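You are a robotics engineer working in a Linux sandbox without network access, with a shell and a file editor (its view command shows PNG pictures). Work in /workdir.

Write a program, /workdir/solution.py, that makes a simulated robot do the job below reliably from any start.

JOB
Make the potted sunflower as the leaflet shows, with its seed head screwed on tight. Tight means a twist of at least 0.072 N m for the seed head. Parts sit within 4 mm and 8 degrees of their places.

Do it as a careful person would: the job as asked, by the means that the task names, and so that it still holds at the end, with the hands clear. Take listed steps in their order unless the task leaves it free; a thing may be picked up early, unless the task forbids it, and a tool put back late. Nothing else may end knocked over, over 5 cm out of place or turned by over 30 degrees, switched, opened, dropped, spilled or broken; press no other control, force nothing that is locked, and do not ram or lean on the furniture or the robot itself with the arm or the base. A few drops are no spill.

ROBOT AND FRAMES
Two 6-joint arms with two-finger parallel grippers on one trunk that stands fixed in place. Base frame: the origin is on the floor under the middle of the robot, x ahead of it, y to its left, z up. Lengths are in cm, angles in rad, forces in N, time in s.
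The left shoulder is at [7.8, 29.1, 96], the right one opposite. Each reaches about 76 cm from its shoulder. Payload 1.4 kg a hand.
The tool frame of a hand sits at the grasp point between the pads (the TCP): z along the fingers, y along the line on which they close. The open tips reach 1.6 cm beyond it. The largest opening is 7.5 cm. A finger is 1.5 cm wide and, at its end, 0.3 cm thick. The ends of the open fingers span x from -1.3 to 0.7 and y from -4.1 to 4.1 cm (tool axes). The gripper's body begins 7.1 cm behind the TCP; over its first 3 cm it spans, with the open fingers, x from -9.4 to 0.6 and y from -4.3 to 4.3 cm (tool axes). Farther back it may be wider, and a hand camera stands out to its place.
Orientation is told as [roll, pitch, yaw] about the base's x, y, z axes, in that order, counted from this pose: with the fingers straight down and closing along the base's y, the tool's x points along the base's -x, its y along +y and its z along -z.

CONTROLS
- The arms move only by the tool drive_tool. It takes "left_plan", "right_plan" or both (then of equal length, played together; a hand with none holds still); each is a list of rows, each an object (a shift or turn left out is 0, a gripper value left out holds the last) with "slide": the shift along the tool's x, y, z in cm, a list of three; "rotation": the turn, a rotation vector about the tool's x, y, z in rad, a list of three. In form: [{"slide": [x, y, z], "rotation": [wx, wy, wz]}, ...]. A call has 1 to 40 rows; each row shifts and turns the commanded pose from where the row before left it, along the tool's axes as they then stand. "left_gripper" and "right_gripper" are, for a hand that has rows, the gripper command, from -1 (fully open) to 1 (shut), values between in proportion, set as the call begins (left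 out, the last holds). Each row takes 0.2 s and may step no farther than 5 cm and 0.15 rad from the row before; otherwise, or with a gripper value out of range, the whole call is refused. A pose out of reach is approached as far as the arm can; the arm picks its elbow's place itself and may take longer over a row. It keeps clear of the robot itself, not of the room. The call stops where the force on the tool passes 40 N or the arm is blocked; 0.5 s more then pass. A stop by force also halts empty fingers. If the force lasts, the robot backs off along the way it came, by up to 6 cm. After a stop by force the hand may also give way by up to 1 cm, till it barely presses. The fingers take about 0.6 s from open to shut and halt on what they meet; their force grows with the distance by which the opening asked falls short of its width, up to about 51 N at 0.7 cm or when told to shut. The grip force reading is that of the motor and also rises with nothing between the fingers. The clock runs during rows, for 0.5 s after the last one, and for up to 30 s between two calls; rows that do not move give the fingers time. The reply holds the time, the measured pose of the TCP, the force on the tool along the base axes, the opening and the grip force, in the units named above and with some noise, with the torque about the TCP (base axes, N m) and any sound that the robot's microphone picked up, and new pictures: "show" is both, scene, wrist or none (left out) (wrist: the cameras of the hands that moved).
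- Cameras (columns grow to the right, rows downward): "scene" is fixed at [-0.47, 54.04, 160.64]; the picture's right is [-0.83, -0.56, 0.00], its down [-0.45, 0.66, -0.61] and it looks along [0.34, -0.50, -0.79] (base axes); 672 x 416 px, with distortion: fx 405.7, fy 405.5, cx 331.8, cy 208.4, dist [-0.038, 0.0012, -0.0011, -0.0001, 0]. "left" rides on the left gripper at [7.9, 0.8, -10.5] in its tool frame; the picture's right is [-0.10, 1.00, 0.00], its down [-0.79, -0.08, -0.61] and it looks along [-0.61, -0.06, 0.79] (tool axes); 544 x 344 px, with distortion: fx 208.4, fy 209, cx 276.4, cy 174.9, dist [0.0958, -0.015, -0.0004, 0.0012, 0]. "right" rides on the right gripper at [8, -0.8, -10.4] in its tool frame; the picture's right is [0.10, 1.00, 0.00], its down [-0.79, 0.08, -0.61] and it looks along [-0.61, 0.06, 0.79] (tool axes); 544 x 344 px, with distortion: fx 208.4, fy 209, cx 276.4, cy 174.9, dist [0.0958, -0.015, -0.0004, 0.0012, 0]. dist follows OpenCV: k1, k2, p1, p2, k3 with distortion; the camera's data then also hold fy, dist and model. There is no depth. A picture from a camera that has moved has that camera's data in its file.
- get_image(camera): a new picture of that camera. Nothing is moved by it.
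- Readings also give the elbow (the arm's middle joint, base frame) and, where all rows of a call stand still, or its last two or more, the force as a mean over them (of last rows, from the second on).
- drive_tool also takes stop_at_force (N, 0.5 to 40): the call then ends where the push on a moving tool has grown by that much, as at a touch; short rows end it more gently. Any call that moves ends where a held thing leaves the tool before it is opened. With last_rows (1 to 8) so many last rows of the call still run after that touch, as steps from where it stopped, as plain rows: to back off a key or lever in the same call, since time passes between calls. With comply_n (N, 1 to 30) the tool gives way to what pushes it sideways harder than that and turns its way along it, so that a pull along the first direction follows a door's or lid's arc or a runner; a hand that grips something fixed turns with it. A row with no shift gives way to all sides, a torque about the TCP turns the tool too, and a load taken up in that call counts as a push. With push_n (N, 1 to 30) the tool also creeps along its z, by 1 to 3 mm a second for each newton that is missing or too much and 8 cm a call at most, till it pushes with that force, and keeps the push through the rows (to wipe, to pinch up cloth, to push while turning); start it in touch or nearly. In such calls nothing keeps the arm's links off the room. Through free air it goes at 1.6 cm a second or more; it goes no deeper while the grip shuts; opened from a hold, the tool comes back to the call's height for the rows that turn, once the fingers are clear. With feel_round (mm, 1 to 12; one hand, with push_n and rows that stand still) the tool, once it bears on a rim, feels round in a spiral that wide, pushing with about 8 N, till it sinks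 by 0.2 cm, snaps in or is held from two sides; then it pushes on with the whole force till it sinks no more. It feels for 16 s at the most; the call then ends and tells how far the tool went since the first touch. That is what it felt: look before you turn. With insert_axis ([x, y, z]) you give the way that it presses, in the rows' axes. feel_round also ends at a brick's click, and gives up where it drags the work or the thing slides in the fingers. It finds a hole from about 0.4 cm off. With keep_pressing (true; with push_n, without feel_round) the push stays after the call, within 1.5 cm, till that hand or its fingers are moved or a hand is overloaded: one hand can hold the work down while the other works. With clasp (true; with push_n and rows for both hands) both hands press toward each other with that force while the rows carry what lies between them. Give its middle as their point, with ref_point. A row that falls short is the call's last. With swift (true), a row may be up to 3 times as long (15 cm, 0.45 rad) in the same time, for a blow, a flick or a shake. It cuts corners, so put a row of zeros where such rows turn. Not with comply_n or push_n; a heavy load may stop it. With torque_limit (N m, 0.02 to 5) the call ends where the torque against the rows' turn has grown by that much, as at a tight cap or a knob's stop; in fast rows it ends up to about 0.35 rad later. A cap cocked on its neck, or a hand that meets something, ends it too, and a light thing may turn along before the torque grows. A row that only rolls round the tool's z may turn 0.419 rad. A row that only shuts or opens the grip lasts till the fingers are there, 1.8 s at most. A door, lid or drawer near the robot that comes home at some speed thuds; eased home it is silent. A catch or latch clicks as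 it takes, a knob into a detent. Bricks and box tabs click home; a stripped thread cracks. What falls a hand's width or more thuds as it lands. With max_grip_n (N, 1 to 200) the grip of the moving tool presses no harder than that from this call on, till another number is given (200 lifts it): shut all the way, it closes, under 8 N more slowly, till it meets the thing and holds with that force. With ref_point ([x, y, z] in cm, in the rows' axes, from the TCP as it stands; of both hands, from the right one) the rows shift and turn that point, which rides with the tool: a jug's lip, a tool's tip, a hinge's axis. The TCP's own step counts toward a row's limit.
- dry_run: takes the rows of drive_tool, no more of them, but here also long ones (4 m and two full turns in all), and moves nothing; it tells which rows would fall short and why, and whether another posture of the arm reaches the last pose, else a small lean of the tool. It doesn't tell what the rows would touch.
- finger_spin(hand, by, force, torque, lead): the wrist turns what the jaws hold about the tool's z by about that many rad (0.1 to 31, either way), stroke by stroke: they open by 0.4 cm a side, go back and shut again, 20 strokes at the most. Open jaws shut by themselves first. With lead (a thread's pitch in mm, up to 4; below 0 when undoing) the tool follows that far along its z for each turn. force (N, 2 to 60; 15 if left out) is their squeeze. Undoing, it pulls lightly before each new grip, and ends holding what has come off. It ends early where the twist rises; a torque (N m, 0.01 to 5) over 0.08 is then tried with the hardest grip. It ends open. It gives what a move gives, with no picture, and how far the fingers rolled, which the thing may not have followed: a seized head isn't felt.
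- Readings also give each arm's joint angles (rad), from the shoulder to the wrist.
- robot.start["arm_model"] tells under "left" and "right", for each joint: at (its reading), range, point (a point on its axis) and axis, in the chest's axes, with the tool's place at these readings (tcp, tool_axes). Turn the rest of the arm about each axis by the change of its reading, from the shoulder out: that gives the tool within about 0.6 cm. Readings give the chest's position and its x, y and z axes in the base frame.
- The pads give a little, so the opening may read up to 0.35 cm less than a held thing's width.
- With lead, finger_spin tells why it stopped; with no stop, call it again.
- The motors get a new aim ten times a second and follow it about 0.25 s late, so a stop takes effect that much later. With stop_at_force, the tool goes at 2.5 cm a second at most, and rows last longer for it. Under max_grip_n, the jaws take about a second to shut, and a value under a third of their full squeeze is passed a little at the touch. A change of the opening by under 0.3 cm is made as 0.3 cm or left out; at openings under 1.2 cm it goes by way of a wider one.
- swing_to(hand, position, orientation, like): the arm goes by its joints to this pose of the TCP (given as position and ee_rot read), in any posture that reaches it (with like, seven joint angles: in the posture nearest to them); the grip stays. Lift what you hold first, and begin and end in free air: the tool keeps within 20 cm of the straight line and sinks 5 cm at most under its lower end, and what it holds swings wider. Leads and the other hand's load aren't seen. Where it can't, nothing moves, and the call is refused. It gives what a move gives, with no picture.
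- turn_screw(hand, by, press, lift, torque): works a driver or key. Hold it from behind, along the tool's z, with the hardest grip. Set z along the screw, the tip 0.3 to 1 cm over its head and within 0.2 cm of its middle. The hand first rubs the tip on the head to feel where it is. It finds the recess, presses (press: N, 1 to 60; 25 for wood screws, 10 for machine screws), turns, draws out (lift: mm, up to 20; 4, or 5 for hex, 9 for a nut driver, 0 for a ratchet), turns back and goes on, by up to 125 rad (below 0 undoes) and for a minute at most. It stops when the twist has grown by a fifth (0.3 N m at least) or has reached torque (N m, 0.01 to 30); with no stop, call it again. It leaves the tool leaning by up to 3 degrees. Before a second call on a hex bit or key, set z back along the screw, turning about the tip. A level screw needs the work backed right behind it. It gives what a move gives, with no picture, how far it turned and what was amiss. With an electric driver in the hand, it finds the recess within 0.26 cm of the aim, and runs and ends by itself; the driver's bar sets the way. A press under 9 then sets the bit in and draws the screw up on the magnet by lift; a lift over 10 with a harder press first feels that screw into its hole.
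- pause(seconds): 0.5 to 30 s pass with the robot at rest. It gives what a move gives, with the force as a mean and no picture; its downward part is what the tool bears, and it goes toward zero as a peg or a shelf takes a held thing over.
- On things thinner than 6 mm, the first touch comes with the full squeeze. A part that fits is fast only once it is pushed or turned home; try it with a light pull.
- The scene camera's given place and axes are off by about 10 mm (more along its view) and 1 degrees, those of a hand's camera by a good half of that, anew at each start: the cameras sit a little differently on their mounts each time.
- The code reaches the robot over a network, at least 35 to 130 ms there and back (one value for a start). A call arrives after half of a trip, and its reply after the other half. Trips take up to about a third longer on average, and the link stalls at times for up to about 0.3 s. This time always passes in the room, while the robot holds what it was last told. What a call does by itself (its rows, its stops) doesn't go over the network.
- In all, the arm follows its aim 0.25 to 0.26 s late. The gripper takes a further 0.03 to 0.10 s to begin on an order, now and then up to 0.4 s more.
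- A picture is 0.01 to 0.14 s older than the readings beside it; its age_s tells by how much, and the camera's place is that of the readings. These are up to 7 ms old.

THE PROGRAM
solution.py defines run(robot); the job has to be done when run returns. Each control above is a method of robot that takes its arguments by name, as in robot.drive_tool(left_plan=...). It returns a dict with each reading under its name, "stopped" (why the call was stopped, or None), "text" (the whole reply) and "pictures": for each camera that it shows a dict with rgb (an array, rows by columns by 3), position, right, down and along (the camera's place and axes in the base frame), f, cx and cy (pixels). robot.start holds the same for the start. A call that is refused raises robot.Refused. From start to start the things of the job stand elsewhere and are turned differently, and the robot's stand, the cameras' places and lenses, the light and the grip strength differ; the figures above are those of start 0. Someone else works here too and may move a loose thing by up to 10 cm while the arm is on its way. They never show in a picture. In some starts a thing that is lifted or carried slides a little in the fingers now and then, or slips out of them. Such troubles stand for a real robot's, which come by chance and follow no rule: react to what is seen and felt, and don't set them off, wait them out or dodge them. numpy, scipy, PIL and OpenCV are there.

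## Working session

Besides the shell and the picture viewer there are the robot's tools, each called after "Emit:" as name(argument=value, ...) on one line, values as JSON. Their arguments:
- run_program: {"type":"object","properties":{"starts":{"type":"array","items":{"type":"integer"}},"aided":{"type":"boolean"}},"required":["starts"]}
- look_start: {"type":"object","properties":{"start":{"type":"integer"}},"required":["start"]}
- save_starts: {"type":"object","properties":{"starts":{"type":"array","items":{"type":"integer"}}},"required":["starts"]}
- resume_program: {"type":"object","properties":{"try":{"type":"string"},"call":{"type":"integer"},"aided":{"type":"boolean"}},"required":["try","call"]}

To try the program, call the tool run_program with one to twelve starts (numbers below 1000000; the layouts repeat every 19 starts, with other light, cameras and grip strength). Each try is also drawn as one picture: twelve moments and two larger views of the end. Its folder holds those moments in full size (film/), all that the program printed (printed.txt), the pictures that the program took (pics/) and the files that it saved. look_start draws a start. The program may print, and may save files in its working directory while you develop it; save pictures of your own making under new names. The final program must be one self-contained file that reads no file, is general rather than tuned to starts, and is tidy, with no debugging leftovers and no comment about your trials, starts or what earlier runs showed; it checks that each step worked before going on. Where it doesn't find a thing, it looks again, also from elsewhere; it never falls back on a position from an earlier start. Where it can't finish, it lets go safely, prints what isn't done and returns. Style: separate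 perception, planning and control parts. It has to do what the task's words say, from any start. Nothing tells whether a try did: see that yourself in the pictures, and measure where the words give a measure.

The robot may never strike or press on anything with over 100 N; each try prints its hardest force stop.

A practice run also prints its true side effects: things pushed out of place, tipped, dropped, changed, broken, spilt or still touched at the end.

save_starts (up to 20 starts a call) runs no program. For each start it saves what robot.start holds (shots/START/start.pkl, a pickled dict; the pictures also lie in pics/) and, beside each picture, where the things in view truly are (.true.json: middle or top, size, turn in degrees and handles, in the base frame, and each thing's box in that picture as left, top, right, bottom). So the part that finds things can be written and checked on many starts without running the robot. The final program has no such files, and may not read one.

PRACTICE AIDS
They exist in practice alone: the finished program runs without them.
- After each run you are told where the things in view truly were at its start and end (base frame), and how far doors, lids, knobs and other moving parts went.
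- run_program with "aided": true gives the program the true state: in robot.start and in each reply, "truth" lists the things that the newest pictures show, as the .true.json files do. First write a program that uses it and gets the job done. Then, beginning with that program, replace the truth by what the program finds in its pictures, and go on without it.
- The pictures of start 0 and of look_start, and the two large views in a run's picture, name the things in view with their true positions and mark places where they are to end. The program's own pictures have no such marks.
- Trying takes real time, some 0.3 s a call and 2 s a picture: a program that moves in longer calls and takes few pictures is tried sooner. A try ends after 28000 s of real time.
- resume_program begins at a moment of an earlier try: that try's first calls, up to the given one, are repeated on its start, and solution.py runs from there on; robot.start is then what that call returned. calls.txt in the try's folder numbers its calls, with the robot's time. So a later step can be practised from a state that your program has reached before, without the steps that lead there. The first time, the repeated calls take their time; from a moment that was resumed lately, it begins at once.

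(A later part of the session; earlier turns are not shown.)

```bash
cd /workdir/dev; cat p6_plan.py
```

```text
# =============================================================================== planning

FINGERTIP = np.array([0.0, 0.0, 1.6])
DRAWN_BACK = frame(origin=[0, 0, -4.5])    # where a hand goes when it has let go
STEM_SEAT = 5.6                            # height of the planted stem's foot over the table
# the parts in the leaflet's order, with the heights of their seats on the stem
SEATS = {STEM: 0.0, LEAVES: STEM_FLANGE, CALYX: STEM_SHOULDER, LARGE_RING: STEM_SHOULDER + 1.2,
         SMALL_RING: STEM_SHOULDER + 2.7, SEED_HEAD: STEM_SHOULDER + 4.2}
THREAD_START = 19.1                        # where the seed head comes to rest before it is turned
STEM_PITCHES, HUB_PITCHES = (0.9, 0.8, 1.0), (0.4, 0.5, 0.6, 0.7, 0.8)  # of a hand that takes a part to its seat
ANY_PITCHES = (-0.7, -0.5, -0.3, -0.1, 0.1, 0.3, 0.5, 0.65, 0.8)
PINCHES = ((1.0, 0.95), (1.0, 0.85), (1.0, 1.05), (0.85, 0.95), (0.85, 1.1), (0.7, 1.1))  # slant, pitch
PLATFORM = (upright([2.0, 0.0, 79.0]), (16.0, 46.0), 0.0, 7.5)
TIP_SPHERES = 8


@dataclass
class Unrest:
    """How far things may have moved since they were last seen, and how far off their edges are sought."""
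    pot: float
    lean: float
    held: float
    camera: float
    reaches: tuple


STILL = Unrest(0.08, 0.008, 0.1, 0.2, (7, 4, 3, 2, 2))
TOUCHED = Unrest(0.08, 0.03, 0.25, 0.5, (16, 11, 7, 4, 3, 2, 2))
MOVED = Unrest(1.0, 0.03, 0.5, 0.5, (30, 22, 16, 11, 7, 4, 3, 2, 2))


def entry_height(kind):
    """The height, in its mate's frame, at which a part first meets its mate."""
    return SOIL_HEIGHT - STEM_SEAT if kind is STEM else STEM_LENGTH


def stands(kind, pose):
    """Whether this is the stem on its foot, which is met from the side; all else is met from above."""
    return kind is STEM and pose[2, 2] > 0.8


def hand_spheres(opening):
    """Spheres (x, y, z, radius) that fill the hand, in the tool frame; the first TIP_SPHERES are its fingertips."""
    finger = np.array([[0.6, 0.15, 1.6, 0.0], [-0.7, 0.15, 1.6, 0.0], [0.0, 0.1, 0.8, 0.6], [-0.8, 0.2, -0.6, 1.3],
                       [-0.4, 0.6, -2.6, 1.2], [-2.8, 0.3, -2.8, 1.4], [-0.7, 1.2, -4.8, 1.6],
                       [-3.8, 0.6, -4.8, 1.6], [-7.4, 1.0, -6.6, 1.8]]) + [0, opening / 2, 0, 0]
    palm = [[x, y, -8.8, 2.2] for x in (-1.3, -4.4, -7.5) for y in (-2.8, 0, 2.8)]
    rest = [[-4.4, 0, -12.5, 3.6], [-4.4, 0, -17, 4.8], [4, 0, -11.5, 1.8], [8, 0, -11.2, 2.1]]
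    return np.vstack([np.hstack([finger, finger * [1, -1, 1, 1]]).reshape(-1, 4), palm, rest])


def sample_points(kind):
    """Some points over a part's surface and along its axis."""
    corners = np.vstack(kind.pieces)
    axis = np.outer(np.linspace(0, STEM_LENGTH if kind is STEM else kind.height, 14), UP)
    return np.vstack([corners[::len(corners) // 29], axis])


def blocks_of(kind, pose):
    """Upright rounded blocks (pose, half sizes, corner radius, height) that hold a thing."""
    if kind is POT:
        return [(pose, (0, 0), 5.0, 6.7), (shifted(pose, 6.7 * UP), (0, 0), 5.72, POT_HEIGHT - 6.7)]
    if kind is STEM:
        return [(pose, (0, 0), 0.8, STEM_SHOULDER), (pose, (0, 0), 0.3, STEM_LENGTH)]
    x, y, z = np.abs(np.vstack(kind.pieces)).max(0)
    return [(pose, (x - y, 0), y, z)] if kind is LEAVES else [(pose, (0, 0), x, z)]


def gaps(spheres, blocks):
    """The least distance from each set of spheres, of shape (..., count, 4), to any block."""
    least = np.inf
    for pose, halves, radius, height in blocks:
        local = apply(inverse(pose), spheres[..., :3])
        side = length(np.maximum(np.abs(local[..., :2]) - halves, 0)) - radius - 1e-3
        end = np.abs(local[..., 2] - height / 2) - height / 2
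        distance = np.hypot(np.maximum(side, 0), np.maximum(end, 0)) + np.minimum(np.maximum(side, end), 0)
        least = np.minimum(least, np.min(distance - spheres[..., 3], -1))
    return least


def grip_frame(kind, heading, pitch):
    """The pose, in a part's own frame, of a hand that grips it from this heading."""
    tool = hand_frame(0.0, heading, pitch)
    lowest_corner = apply(tool, FINGERTIP + [0.6 * np.sign(pitch), 0, 0])
    behind = {STEM: -0.15, SEED_HEAD: 0.25}.get(kind, 0.2) * np.sign(pitch)
    return shifted(tool, kind.grip * UP - behind * level(heading) - lowest_corner)


def fallen_grips(pose, any_way):
    """Poses, in a fallen stem's frame, of a hand that grips its thick part: leaning toward the tip, or any way."""
    down = heading_of(-pose[2, :3])
    leans = [(1.1, 0), (1.2, 0), (1.3, 0)]
    leans += any_way * ([(pitch, 0) for pitch in (1.55, 1.85, 2.1)] + [(pitch, np.pi) for pitch in (1.0, 1.3, 1.6, 1.85)])
    tools = [(hand_frame(0.0, down + aside, pitch, roll), down + aside)
             for (pitch, roll), aside in product(leans, (0.0, -0.25, 0.25))]
    return [shifted(tool, 6 * UP + 0.3 * level(heading) - apply(tool, FINGERTIP)) for tool, heading in tools]


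def backed_off(kind, pose, grip, distance):
    """The hand's pose on its way in to a grip."""
    way = level(yaw_of(pose @ grip)) if stands(kind, pose) else UP
    return shifted(pose @ grip, distance * way)


def pinch_frame(side, height, slant, pitch):
    """The pose, from the pot's foot, of shut fingers whose tips touch it behind its middle, too low to tip it."""
    tool = hand_frame(0.0, -side * slant, pitch, -side * 1.0)
    return shifted(tool, 5.0 * level(side * (1.7 - 0.7 * slant)) + height * UP - apply(tool, FINGERTIP))


def station(arm, reach, azimuth, height, pitch, swivel):
    """The tool pose for a place given from the arm's base; azimuth and swivel count toward the middle."""
    point = arm.base + reach * level(-arm.side * azimuth)
    return hand_frame([*point[:2], height], -arm.side * (azimuth + swivel), pitch)


class Scene:
    """What is known of the things: where they were last seen, and which a hand holds."""

    def __init__(self):
        self.boards = []
        self.fixtures = [PLATFORM, (upright([50.0, 0.0, TABLE - 5]), (80.0, 90.0), 0.0, 5.0)]
        self.seen = {}   # kind: Sighting
        self.held = {}   # arm: (kind, its pose in the tool frame)
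        self.built = []  # the parts that are in their places

    def plant(self, pot, unrest, turned):
        """Guesses for the pot, turned by some angle, and for the parts in it; and who rides on whom."""
        foot, spin = np.r_[self.seen[POT].point[:2], TABLE], turn(UP * turned)
        spread = doubt(unrest.pot, 0.02, 0.002, 0.25 * unrest.pot)
        things, riders = {pot: Sighting(upright(foot, yaw_of(self.seen[POT].pose) + turned), spread)}, []
        for kind in self.built:
            if kind is STEM:
                pose = frame(spin @ self.seen[STEM].pose[:3, :3], foot + STEM_SEAT * UP)
                things[STEM] = Sighting(pose, doubt(0.08, 0.03, unrest.lean, 0.005))
            else:
                on_stem, spread = inverse(self.seen[STEM].pose) @ self.seen[kind].pose, doubt(0.02, 0.04, 0.01, 0.03)
                if unrest is not STILL:
                    on_stem = upright((on_stem[2, 3] if kind is SEED_HEAD else SEATS[kind]) * UP, yaw_of(on_stem))
                    spread = doubt(0.04, 0.1, 0.025, 0.15)
                things[kind] = Sighting(things[STEM].pose @ on_stem, spread)
            riders.append((kind, pot if kind is STEM else STEM))
        return things, riders

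    def in_fingers(self, arm, slack):
        """A guess for what a hand holds: it may slide and turn between the pads, but its axis stays midway."""
        kind, pose = self.held[arm]
        nip = apply(pose, apply(inverse(pose), FINGERTIP / 2)[2] * UP)
        pose = arm.pose @ shifted(pose, [0, -0.035 * arm.side - nip[1], 0])
        across, axis = np.outer(arm.pose[:3, 1], arm.pose[:3, 1]), np.outer(pose[:3, 2], pose[:3, 2])
        spread = block_diag(slack ** 2 * (np.eye(3) - across) + 0.03 ** 2 * across,
                            (0.3 * slack) ** 2 * (np.eye(3) - 0.999 * (kind is STEM) * axis))
        carry = lever(pose[:3, 3] - apply(arm.pose, nip))
        return Sighting(pose, carry @ spread @ carry.T)

    def mate(self, kind):
        """The frame in which a part's seat is given: the stem's, or for the stem that of its seat in the pot."""
        if kind is STEM:
            return upright(self.seen[POT].point + STEM_SEAT * UP, yaw_of(self.seen[POT].pose))
        return self.seen[STEM].pose

    def over_seat(self, kind, pose):
        """How far a part at this pose is above its seat; infinite if it is not on the plant's axis."""
        point = apply(inverse(self.mate(kind)), pose[:3, 3])
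        return point[2] - SEATS[kind] if length(point[:2]) < 0.6 else np.inf

    def on_plant(self, kind, pose):
        return self.over_seat(kind, pose) < entry_height(kind) - SEATS[kind] - 0.15

    def carried(self, arm):
        return arm.pose @ self.held[arm][1]

    def keep_off_leaflet(self):
        """The leaflet leans back from just behind the pot; that room is never entered."""
        pot = self.seen[POT].point
        self.fixtures += [(upright(pot + [19 + 0.33 * height, 0, height]), (10.0, 19.0), 0.0, 4.0)
                          for height in range(0, 24, 4)]

    def may_hold(self, point):
        """Whether a thing of the job may be at this point of the table."""
        return point[0] < 68 and gaps(np.r_[point[:2], TABLE + 3.9, 0.0][None], self.fixtures) > 0

    def past_boards(self, points, inset=0.0):
        """For each point, the level shift that leads to it from the nearest board; 0 over a board."""
        halves, shifts = BOARD_HALVES - inset, []
        for board in self.boards:
            places = apply(inverse(board), points)[:, :2]
            shifts.append((places - np.clip(places, -halves, halves)) @ board[:3, :2].T)
        return np.array(shifts)[np.argmin(length(np.array(shifts)), 0), np.arange(len(points))]

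    def settle(self, kind):
        """Corrects a loose part's pose by how things rest.

        The stem stands square in its holder, the seed head lies flat or propped on a board's edge,
        and nothing is sunk into a board or the table.
        """
        seen = self.seen[kind]
        if stands(kind, seen.pose):
            board = min(self.boards, key=lambda pose: length(pose[:3, 3] - seen.point))
            seen.pose = upright(seen.point, yaw_of(board))
            return
        if kind is SEED_HEAD:
            middle = apply(seen.pose, [kind.height * 0.8 * UP])
            beyond = self.past_boards(middle)[0]
            tilt = np.arcsin(BOARD_THICKNESS / (1.55 + length(beyond))) * (0.15 < length(beyond) < 2.1)
            seen.pose = turned_about(seen.pose, middle[0],
                                     turn(np.cross(UP, unit(beyond)) * tilt) @ turn_onto(seen.axis, UP))
        points = apply(seen.pose, np.vstack(kind.pieces))
        ground = TABLE + BOARD_THICKNESS * (length(self.past_boards(points, 0.4)) == 0)
        seen.pose = shifted(seen.pose, np.clip(np.max(ground - points[:, 2]), 0, 0.8) * UP)

    def board_blocks(self):
        return [(pose, BOARD_HALVES, 0.0, BOARD_THICKNESS) for pose in self.boards]

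    def board_corners(self):
        return np.array([apply(pose, BOARD.pieces[0][::2]) for pose in self.boards])

    def thing_blocks(self, ignoring=()):
        return [block for kind, thing in self.seen.items() if kind not in ignoring
                for block in blocks_of(kind, thing.pose)]

    def blocks(self, ignoring=()):
        return self.fixtures + self.board_blocks() + self.thing_blocks(ignoring)


class Planner:
    """Chooses poses and routes that are in reach and clear of the things and of the other arm."""

    def __init__(self, body, scene):
        self.body, self.scene = body, scene
        self.home = {arm: arm.joints_for(station(arm, 21, -0.15, 102, 0.3, 0.0)) for arm in body.arms}

    def spheres(self, arm, q, opening=None, loaded=True):
        """Spheres that fill the arm, the hand and what it holds, at these joint angles."""
        local = hand_spheres(arm.opening if opening is None else opening)
        if loaded and arm in self.scene.held:
            kind, pose = self.scene.held[arm]
            points = apply(pose, sample_points(kind))
            local = np.vstack([local, np.c_[points, np.full(len(points), 0.4)]])
        pivots = arm.pivots_at(q)
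        links = [pivots[..., joint, :] + share * (pivots[..., joint - 1, :] - pivots[..., joint, :])
                 for joint, share in ((4, 0), (3, 0), (3, 0.25), (3, 0.5), (3, 0.75), (2, 0), (2, 0.3))]
        centres = np.concatenate([apply(arm.pose_at(q), local[:, :3]), np.stack(links, -2)], -2)
        radii = np.broadcast_to(np.r_[local[:, 3], [5.5] * len(links)], centres.shape[:-1])
        return np.concatenate([centres, radii[..., None]], -1)

    @staticmethod
    def off_platform(arm, q, opening=None):
        """The hand's distance from the robot's platform as the robot itself reckons it, by its readings."""
        local = hand_spheres(arm.opening if opening is None else opening)
        centres = apply(arm.chain.forward(q), local[:, :3])
        return gaps(np.concatenate([centres, 0 * centres[..., :1] + local[:, 3:]], -1), [PLATFORM])

    def clearance(self, arm, q, ignoring=(), opening=None, other_q=None, loaded=True, tips=1.0):
        """The arm's least distance from the things and the other arm, for each row of q.

        Where the fingertips are to be steered by sight, their distance counts as tips times as large.
        """
        own = self.spheres(arm, q, opening, loaded)
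        other = self.body.other(arm)
        theirs = self.spheres(other, other.q if other_q is None else other_q).reshape(-1, 4)
        apart = (cdist(own[..., :3].reshape(-1, 3), theirs[:, :3]) - theirs[:, 3]).min(1)
        apart = apart.reshape(own.shape[:-1]) - own[..., 3]
        near, far = (gaps(some, self.scene.blocks(ignoring)) for some in np.split(own, [TIP_SPHERES], -2))
        return np.min([tips * near, far, apart.min(-1) - 1.0, self.off_platform(arm, q, opening)], 0)

    def rate(self, arm, poses, ignoring=(), **options):
        """Joint angles for poses, their clearance (below 0 if out of reach) and the joints' spare travel."""
        seed = np.zeros(poses.shape[:-2] + (6,)) + [0, 0.5, 1.4, 1.0, 1.57, 0]
        seed[..., 0] = arm.heading_to(poses[..., :3, 3])
        q, arrived = arm.solve(poses, seed)
        room = np.full(arrived.shape, -9.0)
        if arrived.any():
            room[arrived] = self.clearance(arm, q[arrived], ignoring, **options)
        spare = np.minimum(q - arm.chain.low, arm.chain.upper_ends(q, arm.chain.high) - q) - JOINT_MARGIN
        return q, room, np.min(spare * [1, 1, 0.3, 1, 1, 1], -1)

    def route(self, arm, goal, ignoring=()):
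        """Waypoints of joint angles to goal: straight there, or by way of poses higher up and farther back."""
        ends = np.array([arm.q, goal])
        tight = np.minimum(self.clearance(arm, ends, ignoring), 2.5)
        tips = arm.pose_at(ends)[:, :3, 3]

        def legs(starts, stops):
            """For each leg: its length, plus a price for coming near things."""
            q = np.linspace(starts, stops, 16, axis=1)
            points = arm.pose_at(q)[..., :3, 3]
            wanted = np.minimum(2.5, np.min(tight + 0.2 * length(points[..., None, :] - tips), -1))
            short = np.max(wanted - self.clearance(arm, q, ignoring), -1).clip(0)
            return length(np.diff(points, axis=1)).sum(-1) + 8 * length(stops - starts) + 40 * short, short

        price, short = legs(ends[:1], ends[1:])
        if short[0] < 0.25:
            return [goal]
        options = [(price[0], short[0], [goal])]
        vias = []
        for q, pose in zip(ends, arm.pose_at(ends)):
            back = -level(arm.heading_to(pose[:3, 3]))
            shifts = [rise * UP + retreat * back for rise, retreat in
                      ((5, 0), (12, 0), (2, 7), (8, 8), (18, 6), (8, 16), (22, 16), (0, 13))]
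            vias.append(arm.solve(np.array([shifted(pose, shift) for shift in shifts]), q)[0])
        first, last = np.vstack([ends[:1], vias[0]]), np.vstack([ends[1:], vias[1]])
        out, home = legs(ends[[0] * len(first)], first), legs(last, ends[[1] * len(last)])
        for i, via in enumerate(first):
            if out[1][i] < 1.5:
                across = legs(np.tile(via, (len(last), 1)), last)
                options += [(out[0][i] + across[0][j] + home[0][j], max(out[1][i], across[1][j], home[1][j]),
                             [via, last[j], goal]) for j in range(len(last))]
        _, short, waypoints = min(options, key=lambda option: option[0])
        if short > 1.8:
            raise Trouble(f"there is no clear way for the {arm.name} arm")
        return waypoints

    def camera_poses(self, arm, point, azimuths, distances, elevations, sides, rises):
        """Tool poses whose camera has point that far to the side of, and above, the middle of its view."""
        poses = []
        for azimuth, distance, elevation, side, rise in product(azimuths, distances, elevations, sides, rises):
            pose = hand_frame(0.0, azimuth + side, 0.914 - elevation - rise)
            camera = point + distance * (np.sin(elevation) * UP - np.cos(elevation) * level(azimuth))
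            poses.append(shifted(pose, camera - apply(pose, inverse(arm.grip)[:3, 3])))
        return np.array(poses)

    def best(self, arm, poses, merits, ignoring=(), least_room=1.0, **options):
        """The joint angles of the pose with the most merit and room, or None."""
        q, room, spare = self.rate(arm, poses, ignoring, **options)
        score = np.where(room > least_room, merits + 0.3 * np.minimum(room, 3) + 2 * np.minimum(spare, 0.15), -np.inf)
        return q[np.argmax(score)] if np.isfinite(score.max()) else None

    def overlook(self, arm, point, distance):
        """Joint angles that look down on point from about this distance, with shut fingers out of the way."""
        azimuths = arm.heading_to(point) + np.linspace(-0.9, 0.9, 7)
        poses = self.camera_poses(arm, point, azimuths, distance * np.array([1, 1.2, 1.5]), (0.6, 0.8, 1.0),
                                  (0,), (-0.35,))
        sight = apply(poses, inverse(arm.grip)[None, :3, 3])[:, 0] - point
        return self.best(arm, poses, 2 * unit(sight)[:, 2] - 3 * length(sight) / distance, least_room=2.0)

    def watch(self, arm, point, elevation, holder_q):
        """Joint angles from which this arm sees point from the side of the other one, clear of its holder_q."""
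        across = unit((self.body.other(arm).camera_at(holder_q[0])[:3, 3] - point) * [1, 1, 0])
        azimuths = arm.heading_to(point) + np.linspace(-0.6, 0.9, 7) * -arm.side
        poses = self.camera_poses(arm, point, azimuths, (16, 18, 21, 25, 30), elevation + np.array([-0.15, 0, 0.15]),
                                  (-0.45, 0.45), (-0.15,))
        sight = apply(poses, inverse(arm.grip)[None, :3, 3])[:, 0] - point
        apart = angle_between(sight * [1, 1, 0], across)
        merits = 4 * np.sin(apart) - 0.2 * length(sight) - 2 * np.abs(np.arcsin(unit(sight)[:, 2]) - elevation)
        return self.best(arm, poses, merits, least_room=2.0, other_q=holder_q, opening=0.0)

    def reach_to(self, points):
        """How far points are from the farther arm."""
        return np.max([length((points - arm.base)[..., :2]) for arm in self.body.arms], 0)

    def work_spot(self):
        """A free place between the boards, not close to the parts, where both arms reach over the top of the stem."""
        scene, pot = self.scene, self.scene.seen[POT].point
        front = np.sort(scene.board_corners()[..., 0])[:, :2].mean()
        spots = np.vstack([pot, *([x, y, TABLE] for x in np.arange(max(front + 3.5, 34), pot[0] - 2)
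                                  for y in pot[1] + np.arange(-12, 13) if abs(y - pot[1]) < pot[0] - x)])
        track = np.linspace(np.tile(pot, (len(spots), 1)), spots, 8, axis=1) + 0.8 * UP
        room = gaps(np.concatenate([track, np.full(track.shape[:2] + (1,), 4.6)], -1)[:, 1:],
                    scene.board_blocks() + scene.thing_blocks([POT, *scene.built]))
        crowding = sum(np.maximum(17 - length(spots - thing.point), 0) for kind, thing in scene.seen.items()
                       if kind not in (POT, *scene.built))
        cost = (np.maximum(self.reach_to(spots), 46) + 0.15 * length(spots - pot) + 0.4 * crowding
                + 1.5 * np.maximum(3 - room, 0))
        cost[1:] += np.where(room[1:] < 0.7, np.inf, 2.0)
        return spots[np.argmin(cost)]

    def pull(self):
        """The shift that brings the pot toward its work spot, and each hand's pinch on it."""
        pot = self.scene.seen[POT].point
        whole = (self.work_spot() - pot) * [1, 1, 0]
        for share in (1.0, 0.75, 0.5):
            pinches = {}
            for arm, height, (slant, pitch) in product(self.body.arms, (2.8, 3.7), PINCHES):
                pinch = pinch_frame(arm.side, height, slant, pitch)
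                track = np.array([shifted(pinch, pot + part * share * whole + [0, arm.side * out, 0])
                                  for part, out in product(np.linspace(0, 1, 5), (0, 2.2))])
                if (arm not in pinches and self.rate(arm, track[:2], [POT], opening=0.0)[1].min() > 0.8
                        and self.rate(arm, track, [POT, *self.scene.built], opening=0.0)[1].min() > 0.8):
                    pinches[arm] = pinch
            if len(pinches) == 2:
                return share * whole, pinches
        return np.zeros(3), {}

    def rate_tracks(self, arm, tracks, ignoring, **options):
        """The merit of each track of tool poses: roomy, far from the joints' ends and straight ahead."""
        _, room, spare = self.rate(arm, tracks, ignoring, tips=8.0, **options)
        room, spare, first = room.min(-1), spare.min(-1), tracks[..., 0, :, :]
        askew = wrap(heading_of(first[..., :3, 1]) - np.pi / 2 - arm.heading_to(first[..., :3, 3]))
        stretch = np.maximum(length(first[..., :2, 3] - arm.base[:2]) - 47, 0)
        merits = np.minimum(room, 2.2) + 5 * np.minimum(spare, 0.2) - 0.6 * askew ** 2 - 0.02 * stretch ** 2
        return np.where(room > 0.4, merits, -np.inf)

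    def seat_track(self, kind):
        """The points over the plant between which a part is carried by hand."""
        heights = [entry_height(kind) + 2, SEATS[kind] + 1.6 * (kind is LEAVES)]
        return apply(self.scene.mate(kind), np.outer(heights, UP))

    def carrying(self, arm, kind, grip):
        """The yaw at which a part held with this grip is best carried to its seat, and its merit."""
        yaws = yaw_of(self.scene.mate(kind)) + np.arange(0, 6.28, np.pi / 2 if kind is STEM else 0.15)
        yaws = yaws[np.cos(yaws + heading_of(grip[:3, 2]) - arm.heading_to(self.scene.seen[POT].point)) > 0]
        tracks = np.array([[upright(point, yaw) @ grip for point in self.seat_track(kind)] for yaw in yaws])
        merits = self.rate_tracks(arm, tracks, [kind, *self.scene.built], loaded=False, opening=3.0)
        return yaws[np.argmax(merits)], merits.max()

    def sweep(self, arm, grip, centre):
        """The yaws, clockwise, through which a hand with this grip can turn a part that stands at centre."""
        yaws = arm.heading_to(centre) - yaw_of(grip) - np.pi + np.arange(0.9, -0.91, -0.1)
        poses = np.array([upright(centre + UP, yaw) @ grip for yaw in yaws])
        _, room, spare = self.rate(arm, poses, SEATS, loaded=False, opening=6.0,
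                                   other_q=self.home[self.body.other(arm)])
        return yaws[(room > 0.5) & (spare > 0.03)]

    def grips(self, kind, pose, any_way=False):
        """All ways (merit, arm, grip) to take a part that is at this pose, the best first."""
        ignoring = [kind] + self.scene.built * self.scene.on_plant(kind, pose)
        pitches, ways = STEM_PITCHES if kind is STEM else ANY_PITCHES if any_way else HUB_PITCHES, []
        for arm in self.body.arms:
            if kind is STEM and not stands(kind, pose):
                grips = fallen_grips(pose, any_way)
                flaws = [3 * abs((pose @ grip)[2, 1]) for grip in grips]
            else:
                headings = arm.heading_to(pose[:3, 3]) - yaw_of(pose) + np.linspace(-1.6, 1.6, 17)
                grips = [grip_frame(kind, heading, pitch) for heading in headings for pitch in pitches]
                flaws = [(0.5 if any_way else 2.0) * abs(pitch - 0.5) + 0.4 * (kind is CALYX) * (1 - np.cos(kind.repeats * heading))
                         for heading in headings for pitch in pitches]
            tracks = np.array([[pose @ grip, backed_off(kind, pose, grip, 4.5), shifted(pose @ grip, 4 * UP)]
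                               for grip in grips])
            merits = self.rate_tracks(arm, tracks, ignoring, opening=2 * kind.radius + 1.4) - flaws
            ways += [(merit, arm, grip) for merit, grip in zip(merits, grips) if np.isfinite(merit)]
        return sorted(ways, key=lambda way: -way[0])

    def way_to_seat(self, kind, pose):
        """The best merit, arm and grip to take a part from this pose to its seat.

        A grip counts for less if it would not serve with the part a little tilted in it.
        """
        best, carrying = (-np.inf, None, None), {}
        for merit, arm, grip in self.grips(kind, pose):
            key = (arm, round(grip[2, 2], 3), round(yaw_of(grip), 3) if kind is STEM else 0)
            if key not in carrying:
                merits = [self.carrying(arm, kind, grip @ frame(turn([0, tilt, 0])))[1] for tilt in (0, -0.08, 0.08)]
                carrying[key] = (merits[0] + max(min(merits), -2.0)) / 2
            if merit + carrying[key] > best[0]:
                best = merit + carrying[key], arm, grip
        return best

    def free_poses(self, arm, kind, pose, flatten=True):
        """Poses from which a part would lie flat and free on a board, handy for an arm; the best first."""
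        scene = self.scene
        flat = frame(turn_onto(pose[:3, 2], unit(pose[:3, 2] * [1, 1, 0]) if kind is STEM else UP) @ pose[:3, :3])
        flat = shifted(flat, 0.8 * UP - 7 * flat[:3, 2]) if kind is STEM else flat
        if kind is not STEM and not flatten:
            flat = frame(pose[:3, :3], -(np.vstack(kind.pieces) @ pose[2, :3]).min() * UP)
        yaws = np.linspace(-1, 1, 7) - heading_of(flat[:3, 2]) if kind is STEM else np.arange(7) * 0.9
        footing = [[0, 0, 1], [0, 0, 13]] if kind is STEM else [[0, 0, 0]]
        places = product(np.arange(-10, 10.1, 2), np.arange(-6, 6.1, 2), [BOARD_THICKNESS])
        poses = []
        for place, board, yaw in product(places, scene.boards, yaws):
            point = apply(board, place)
            pose = upright(point, arm.heading_to(point) + yaw) @ flat
            if np.all(np.abs(apply(inverse(board) @ pose, footing)[:, :2]) < BOARD_HALVES - 1.5):
                poses.append(pose)
        poses = np.array(poses)
        points = apply(poses, sample_points(kind))
        room = gaps(np.concatenate([points, np.zeros(points.shape[:2] + (1,))], -1),
                    [PLATFORM, *scene.fixtures[2:]] + scene.thing_blocks([kind]))
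        reach = length(poses[:, :2, 3] - arm.base[:2])
        merits = np.minimum(room, 3) + 0.1 * np.minimum(room, 12) - 0.02 * (reach - 34) ** 2
        return poses[[k for k in np.argsort(-merits) if room[k] > 0.8]]

    def rate_setting(self, arm, kind, tools):
        """The merit of each tool pose for laying a part down and drawing back."""
        tracks = np.stack([tools, tools @ DRAWN_BACK, frame(origin=5 * UP) @ tools], -3)
        return self.rate_tracks(arm, tracks, [kind], loaded=False, opening=2 * kind.radius + 2)

    def way_down(self, arm):
        """The pose of a hand that lays what it holds flat on a free place, or None."""
        kind, pose = self.scene.held[arm]
        tools = self.free_poses(arm, kind, arm.pose @ pose)[:300] @ inverse(pose)
        merits = self.rate_setting(arm, kind, tools)
        return tools[np.argmax(merits - 0.005 * np.arange(len(tools)))] if np.isfinite(merits).any() else None

    def way_aside(self, kind):
        """The best merit, arm, grip and pose on a board to move a part to, so as to take it to its seat from there."""
        pose, best = self.scene.seen[kind].pose, (-np.inf, None, None, None)
        ways = self.grips(kind, pose, any_way=True)
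        for arm, flatten in product(dict.fromkeys(arm for _, arm, _ in ways), (True, False)):
            taking, _, grips = zip(*[way for way in ways if way[1] is arm][:6])
            poses, tried = self.free_poses(arm, kind, pose, flatten)[:250], []
            merits = np.minimum(taking, self.rate_setting(arm, kind, poses[:, None] @ np.array(grips)))
            for index in np.argsort(0.005 * np.arange(len(poses)) - merits.max(1)):
                point = poses[index, :3, 3]
                if len(tried) < 3 and merits[index].max() > best[0] and all(length(point - at) > 3 for at in tried):
                    tried.append(point)
                    lying = poses[index] if kind is STEM else upright(point, yaw_of(poses[index]))
                    merit = merits[index].max() + min(self.way_to_seat(kind, lying)[0] - 5.5, 0) - 0.3 * (not flatten)
                    if merit > best[0]:
                        best = merit, arm, grips[np.argmax(merits[index])], poses[index]
        return best
```

```bash
cd /workdir/dev; cat p2_shapes.py p3_vision.py
```

```text
# ================================================================================= shapes
# A shape is a list of convex pieces, each given by its corner points.


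def box(xs, ys, zs):
    return np.array([[x, y, z] for x in xs for y in ys for z in zs], float)


def lathed(*profile, sides=36):
    """A round piece about z from (radius, height) pairs."""
    circle = level(np.linspace(0, 2 * np.pi, sides, endpoint=False))
    return np.vstack([radius * circle + height * UP for radius, height in profile])


def petals(count, strand, *stations):
    """A ring of petals bent from a round strand; stations are (radius, half width, height)."""
    ball = strand * lathed((0.0, -1), (0.7, -0.7), (1, 0), (0.7, 0.7), (0.0, 1), sides=8)
    ribs = [np.vstack([ball + [radius, side * width, height] for side in (-1, 1)])
            for radius, width, height in stations]
    middle = len(ribs) // 2
    halves = [np.vstack(ribs[:middle + 1]), np.vstack(ribs[middle:])]
    return [half @ turn(UP * 2 * np.pi * k / count) for k in range(count) for half in halves]


def fingers(opening):
    """Both fingers in the tool frame, from cross-sections (z, back x, front x, inner y, outer y)."""
    sections = ((1.6, 0.6, -0.69, 0.0, 0.27), (-0.8, 0.7, -2.8, 0.07, 0.59),
                (-3.6, 0.7, -5.0, 0.17, 1.66), (-5.6, 0.7, -9.0, 0.23, 2.6))
    ribs = [np.array([[back, inner, z], [back, outer, z], [front, inner, z], [front, inner + 0.25, z]])
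            for z, back, front, inner, outer in sections]
    return [(np.vstack(pair) + [0, opening / 2, 0]) * [1, side, 1]
            for side in (1, -1) for pair in zip(ribs, ribs[1:])]


PALM = box((0.9, -9.4), (-7.0, 7.0), (-5.0, -7.0))
HAND_BODY = [box((0.6, -9.4), (-4.3, 4.3), (-6.0, -10.0)), box((-1.0, -8.0), (-3.5, 3.5), (-10.0, -25.0)),
             box((6.5, 9.5), (-2.0, 2.0), (-10.0, -13.0))]
# ============================================================================= perception

# hue (degrees), saturation and brightness ranges after white balance
COLOURS = {
    "terracotta": ((4, 23), (0.27, 0.8), (0.14, 2)),
    "brown": ((0, 27), (0.17, 0.5), (0.02, 0.58)),
    "orange": ((18, 31.5), (0.63, 2), (0.15, 2)),
    "wood": ((28.5, 41), (0.3, 0.6), (0.2, 2)),
    "yellow": ((36, 52), (0.6, 2), (0.15, 2)),
    "green": ((105, 170), (0.3, 2), (0.08, 2)),
    "dark": ((-90, 400), (-1, 0.22), (-1, 0.52)),
}


def camera_frame(picture):
    axes = np.transpose([picture["right"], picture["down"], picture["along"]])
    return frame(turn(turn_vector(axes)), picture["position"])


class View:
    """A hand camera's picture with its lens and the joint readings it was taken at."""

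    def __init__(self, picture, arm):
        self.arm, self.q, self.opening = arm, arm.q.copy(), arm.opening
        self.focal = np.array([picture["f"], picture.get("fy", picture["f"])])
        self.centre = np.array([picture["cx"], picture["cy"]])
        self.distortion = np.array(picture.get("dist", np.zeros(5)), float)
        rgb = np.asarray(picture["rgb"], np.float32) / 255
        top = rgb.max(-1)
        grey = rgb[(top - rgb.min(-1) < 0.2 * top) & (top > 0.1) & (top < 0.95)].mean(0)
        self.rgb = cv2.GaussianBlur(rgb * (grey[1] / grey), (0, 0), 0.6)
        self.hidden = np.zeros(top.shape, np.uint8)
        self.shares = {}

    @property
    def camera(self):
        return self.arm.camera_at(self.q)

    def share(self, colour):
        """How well each pixel has this colour, from 0 to 1."""
        if colour not in self.shares:
            hsv = cv2.cvtColor(cv2.GaussianBlur(self.rgb, (0, 0), 0.6), cv2.COLOR_RGB2HSV)
            hsv[..., 0] = (hsv[..., 0] + 30) % 360 - 30
            low, high = np.float32(COLOURS[colour]).T
            inside = np.minimum(hsv - low, high - hsv) / np.float32([3, 0.08, 0.06])
            share = np.clip(inside.min(-1) + 0.5, 0, 1)
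            if colour == "brown":  # the seed head's grooves are part of it
                share = cv2.morphologyEx(share, cv2.MORPH_CLOSE, cv2.getStructuringElement(cv2.MORPH_ELLIPSE, (7, 7)))
            self.shares[colour] = share
        return self.shares[colour]

    def pixels(self, points):
        """Where points in the camera's frame show."""
        flat = points[..., :2] / np.maximum(points[..., 2:], 0.2)
        k1, k2, p1, p2, k3 = self.distortion
        x, y = np.moveaxis(np.clip(flat, -2, 2), -1, 0)
        rr = np.minimum(x * x + y * y, 3.0)
        skew = np.stack([2 * p1 * x * y + p2 * (rr + 2 * x * x), p1 * (rr + 2 * y * y) + 2 * p2 * x * y], -1)
        return (flat * (1 + rr * (k1 + rr * (k2 + rr * k3)))[..., None] + skew) * self.focal + self.centre

    def pixels_of(self, points):
        """Where points in the base frame show."""
        return self.pixels(apply(inverse(self.camera), points))

    def prominence(self, point):
        """How large a thing at this point would show; 0 where it is hidden or out of the picture."""
        local = apply(inverse(self.camera), point + 2 * np.vstack([np.eye(3), -np.eye(3)]))
        shows = (self.sample(self.hidden, self.pixels(local), 255) < 128) & (local[:, 2] > 1)
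        return np.mean(shows / length(local))

    @staticmethod
    def sample(image, pixels, outside=0.0):
        spots = np.float32(pixels).reshape(len(pixels), -1, 2)
        values = cv2.remap(image, spots, None, cv2.INTER_LINEAR, borderValue=(outside,) * 3)
        return values.reshape(pixels.shape[:-1] + image.shape[2:])

    def rims(self, placement, pieces, spacing=2.5):
        """For each convex piece: points round its outline, their pixels and outward normals."""
        rims = []
        for piece in pieces:
            local = apply(placement, piece)
            if local[:, 2].min() < 0.5:
                continue
            flat = local[:, :2] / local[:, 2:] * self.focal
            order = cv2.convexHull(np.float32(flat), returnPoints=False)[:, 0]
            order = np.r_[order, order[0]]
            sides = np.diff(flat[order], axis=0)
            along = np.r_[0, np.cumsum(length(sides))]
            at = np.linspace(0, along[-1], int(np.clip(along[-1] / spacing, 8, 250)) + 1)
            at = (at[1:] + at[:-1]) / 2
            points = np.transpose([np.interp(at, along, axis) for axis in piece[order].T])
            normals = unit(sides[np.searchsorted(along, at) - 1]) @ [[0, -1], [1, 0]]
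            rims.append((points, self.pixels(apply(placement, points)), normals))
        return rims

    def cover(self, placement, rims):
        """For each pixel, one over the distance of the nearest piece that covers it; else 0."""
        image = np.zeros(self.hidden.shape, np.float32)
        nearness = [1 / length(apply(placement, points.mean(0))) for points, _, _ in rims]
        for k in np.argsort(nearness):
            cv2.fillPoly(image, [np.int32(np.clip(rims[k][1], -9999, 9999) * 8)], nearness[k], shift=3)
        return image

    def hide(self, placement, pieces):
        cover = cv2.dilate(self.cover(placement, self.rims(placement, pieces)), np.ones((5, 5), np.uint8))
        self.hidden = self.hidden | np.uint8(255 * (cover > 0))

    def outline(self, placement, pieces):
        """Points, pixels and normals along the pieces' joint outline, and what the pieces cover."""
        rims = self.rims(placement, pieces)
        cover = self.cover(placement, rims)
        if not rims:
            return np.zeros((0, 3)), np.zeros((0, 2)), np.zeros((0, 2)), cover
        points, pixels, normals = map(np.vstack, zip(*rims))
        covered = self.sample(np.sign(cover), pixels + 2.5 * normals, 1.0)
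        free = (covered < 0.25) & (self.sample(self.hidden, pixels, 255) < 64)
        return points[free], pixels[free], normals[free], cover

    def edges(self, pixels, normals, reach, colour, kind):
        """How far along each normal the best edge of this kind lies, and how clear it is."""
        steps = np.arange(-reach - 2.5, reach + 2.6, 0.5)
        spots = pixels[:, None] + steps[:, None] * normals[:, None]
        rgb, share = self.sample(self.rgb, spots), self.sample(self.share(colour), spots)
        blocked = self.sample(self.hidden, spots, 255) > 128
        change, within, beyond = rgb[:, 3:-7] - rgb[:, 7:-3], share[:, :-10], share[:, 10:]
        if (colour, kind) == ("brown", "outline"):  # the seed head is dark on dark, and its rim is greyish
            within = np.maximum(within, self.sample(self.share(colour), spots[:, :-10] - 3 * normals[:, None]))
            change *= np.sqrt(np.maximum(0.35 / (rgb[:, 5:-5].max(-1, keepdims=True) + 0.02), 1))
        strength, match = {
            "outline": (length(change), within * (1 - beyond)),
            "lighter": (np.maximum(change.sum(-1), 0) / 1.7, within),
            "darker": (np.maximum(-change.sum(-1), 0) / 1.7, np.maximum(within, beyond)),
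            "any": (length(change), 1 - within),
        }[kind]
        steps, match = steps[5:-5], match * ~(blocked[:, :-10] | blocked[:, 10:])
        before, middle, after = strength[:, :-2], strength[:, 1:-1], strength[:, 2:]
        score = np.minimum(middle, 0.15) * match[:, 1:-1] * ((middle >= before) & (middle > after))
        best = np.arange(len(pixels)), np.argmax(score / (1 + (steps[1:-1] / reach) ** 2), axis=1)
        bend = np.maximum(2 * middle[best] - before[best] - after[best], 1e-6)
        offsets = steps[1:-1][best[1]] + np.clip(0.25 * (after[best] - before[best]) / bend, -0.3, 0.3)
        return offsets, np.clip(score[best] / 0.04 - 0.3, 0, 1)


@dataclass
class Contour:
    """An edge to look for: the joint outline of convex pieces."""
    pieces: list
    colour: str
    kind: str = "outline"
    worth: float = 12.0  # as how many independent half-pixel readings it counts; under 10 it is a minor edge


def match_edges(sightings, placed, reach):
    """For each contour of each thing: the points that nothing hides, and the edges found near them."""
    outlines = [[view.outline(placement, contour.pieces) for contour in contours]
                for (view, contours), placement in zip(sightings, placed)]
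    for index, ((view, contours), placement) in enumerate(zip(sightings, placed)):
        others = [outlines[k][0][3] for k, (same, _) in enumerate(sightings) if same is view and k != index]
        screen = cv2.dilate(np.max(others, 0), np.ones((3, 3), np.uint8)) if others else 0 * outlines[index][0][3]
        for contour, (points, pixels, normals, _) in zip(contours, outlines[index]):
            if len(points):
                local = apply(placement, points)
                free = view.sample(screen, pixels) * (length(local) + 0.3) < 1
                offsets, clear = view.edges(pixels, normals, reach, contour.colour, contour.kind)
                slopes = np.sum((view.pixels(local[:, None] + 1e-4 * np.eye(3)) - pixels[:, None])
                                * normals[:, None], -1) / 1e-4
                yield index, contour, points[free], slopes[free], offsets[free], clear[free]


def fit_contours(sightings, placements, covariance, reaches, start=0.0):
    """Finds the x that lays contours on the pictures' edges, with a prior about zero.

    sightings are (view, contours) pairs, whose first contour is the thing's solid body, and
    placements(x) gives each thing's pose in its camera.  Gives x, its covariance and, for each
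    sighting, how well each visible point of its major contours lies on an edge.
    """
    x, prior = start + np.zeros(len(covariance)), np.linalg.inv(covariance)
    for reach in reaches:
        placed = placements(x)
        changes = np.array([placements(x + 1e-5 * step) - placed for step in np.eye(len(x))]) / 1e-5
        rows = [np.zeros((0, len(x) + 4))]
        for index, contour, points, slopes, offsets, clear in match_edges(sightings, placed, reach):
            moves = changes[:, index, :3] @ np.c_[points, np.ones(len(points))].T
            weight = 4 * clear * contour.worth / max(len(clear), 2 * contour.worth)
            owner = np.full(len(clear), index if contour.worth >= 10 else -1)
            rows.append(np.c_[offsets, weight, clear, owner, np.sum(moves * slopes.T, 1).T])
        rows = np.vstack(rows)
        (offsets, weight, clear, owner), slopes, step = rows[:, :4].T, rows[:, 4:], np.zeros(len(x))
        for _ in range(2):
            weighted = slopes.T * weight / (1 + ((slopes @ step - offsets) / max(0.7, reach / 3)) ** 2)
            covariance = np.linalg.inv(weighted @ slopes + prior)
            step = covariance @ (weighted @ offsets - prior @ x)
        x = x + step
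    matched = clear * (np.abs(slopes @ step - offsets) < 1.3)
    return x, covariance, [matched[owner == index] for index in range(len(sightings))]
```

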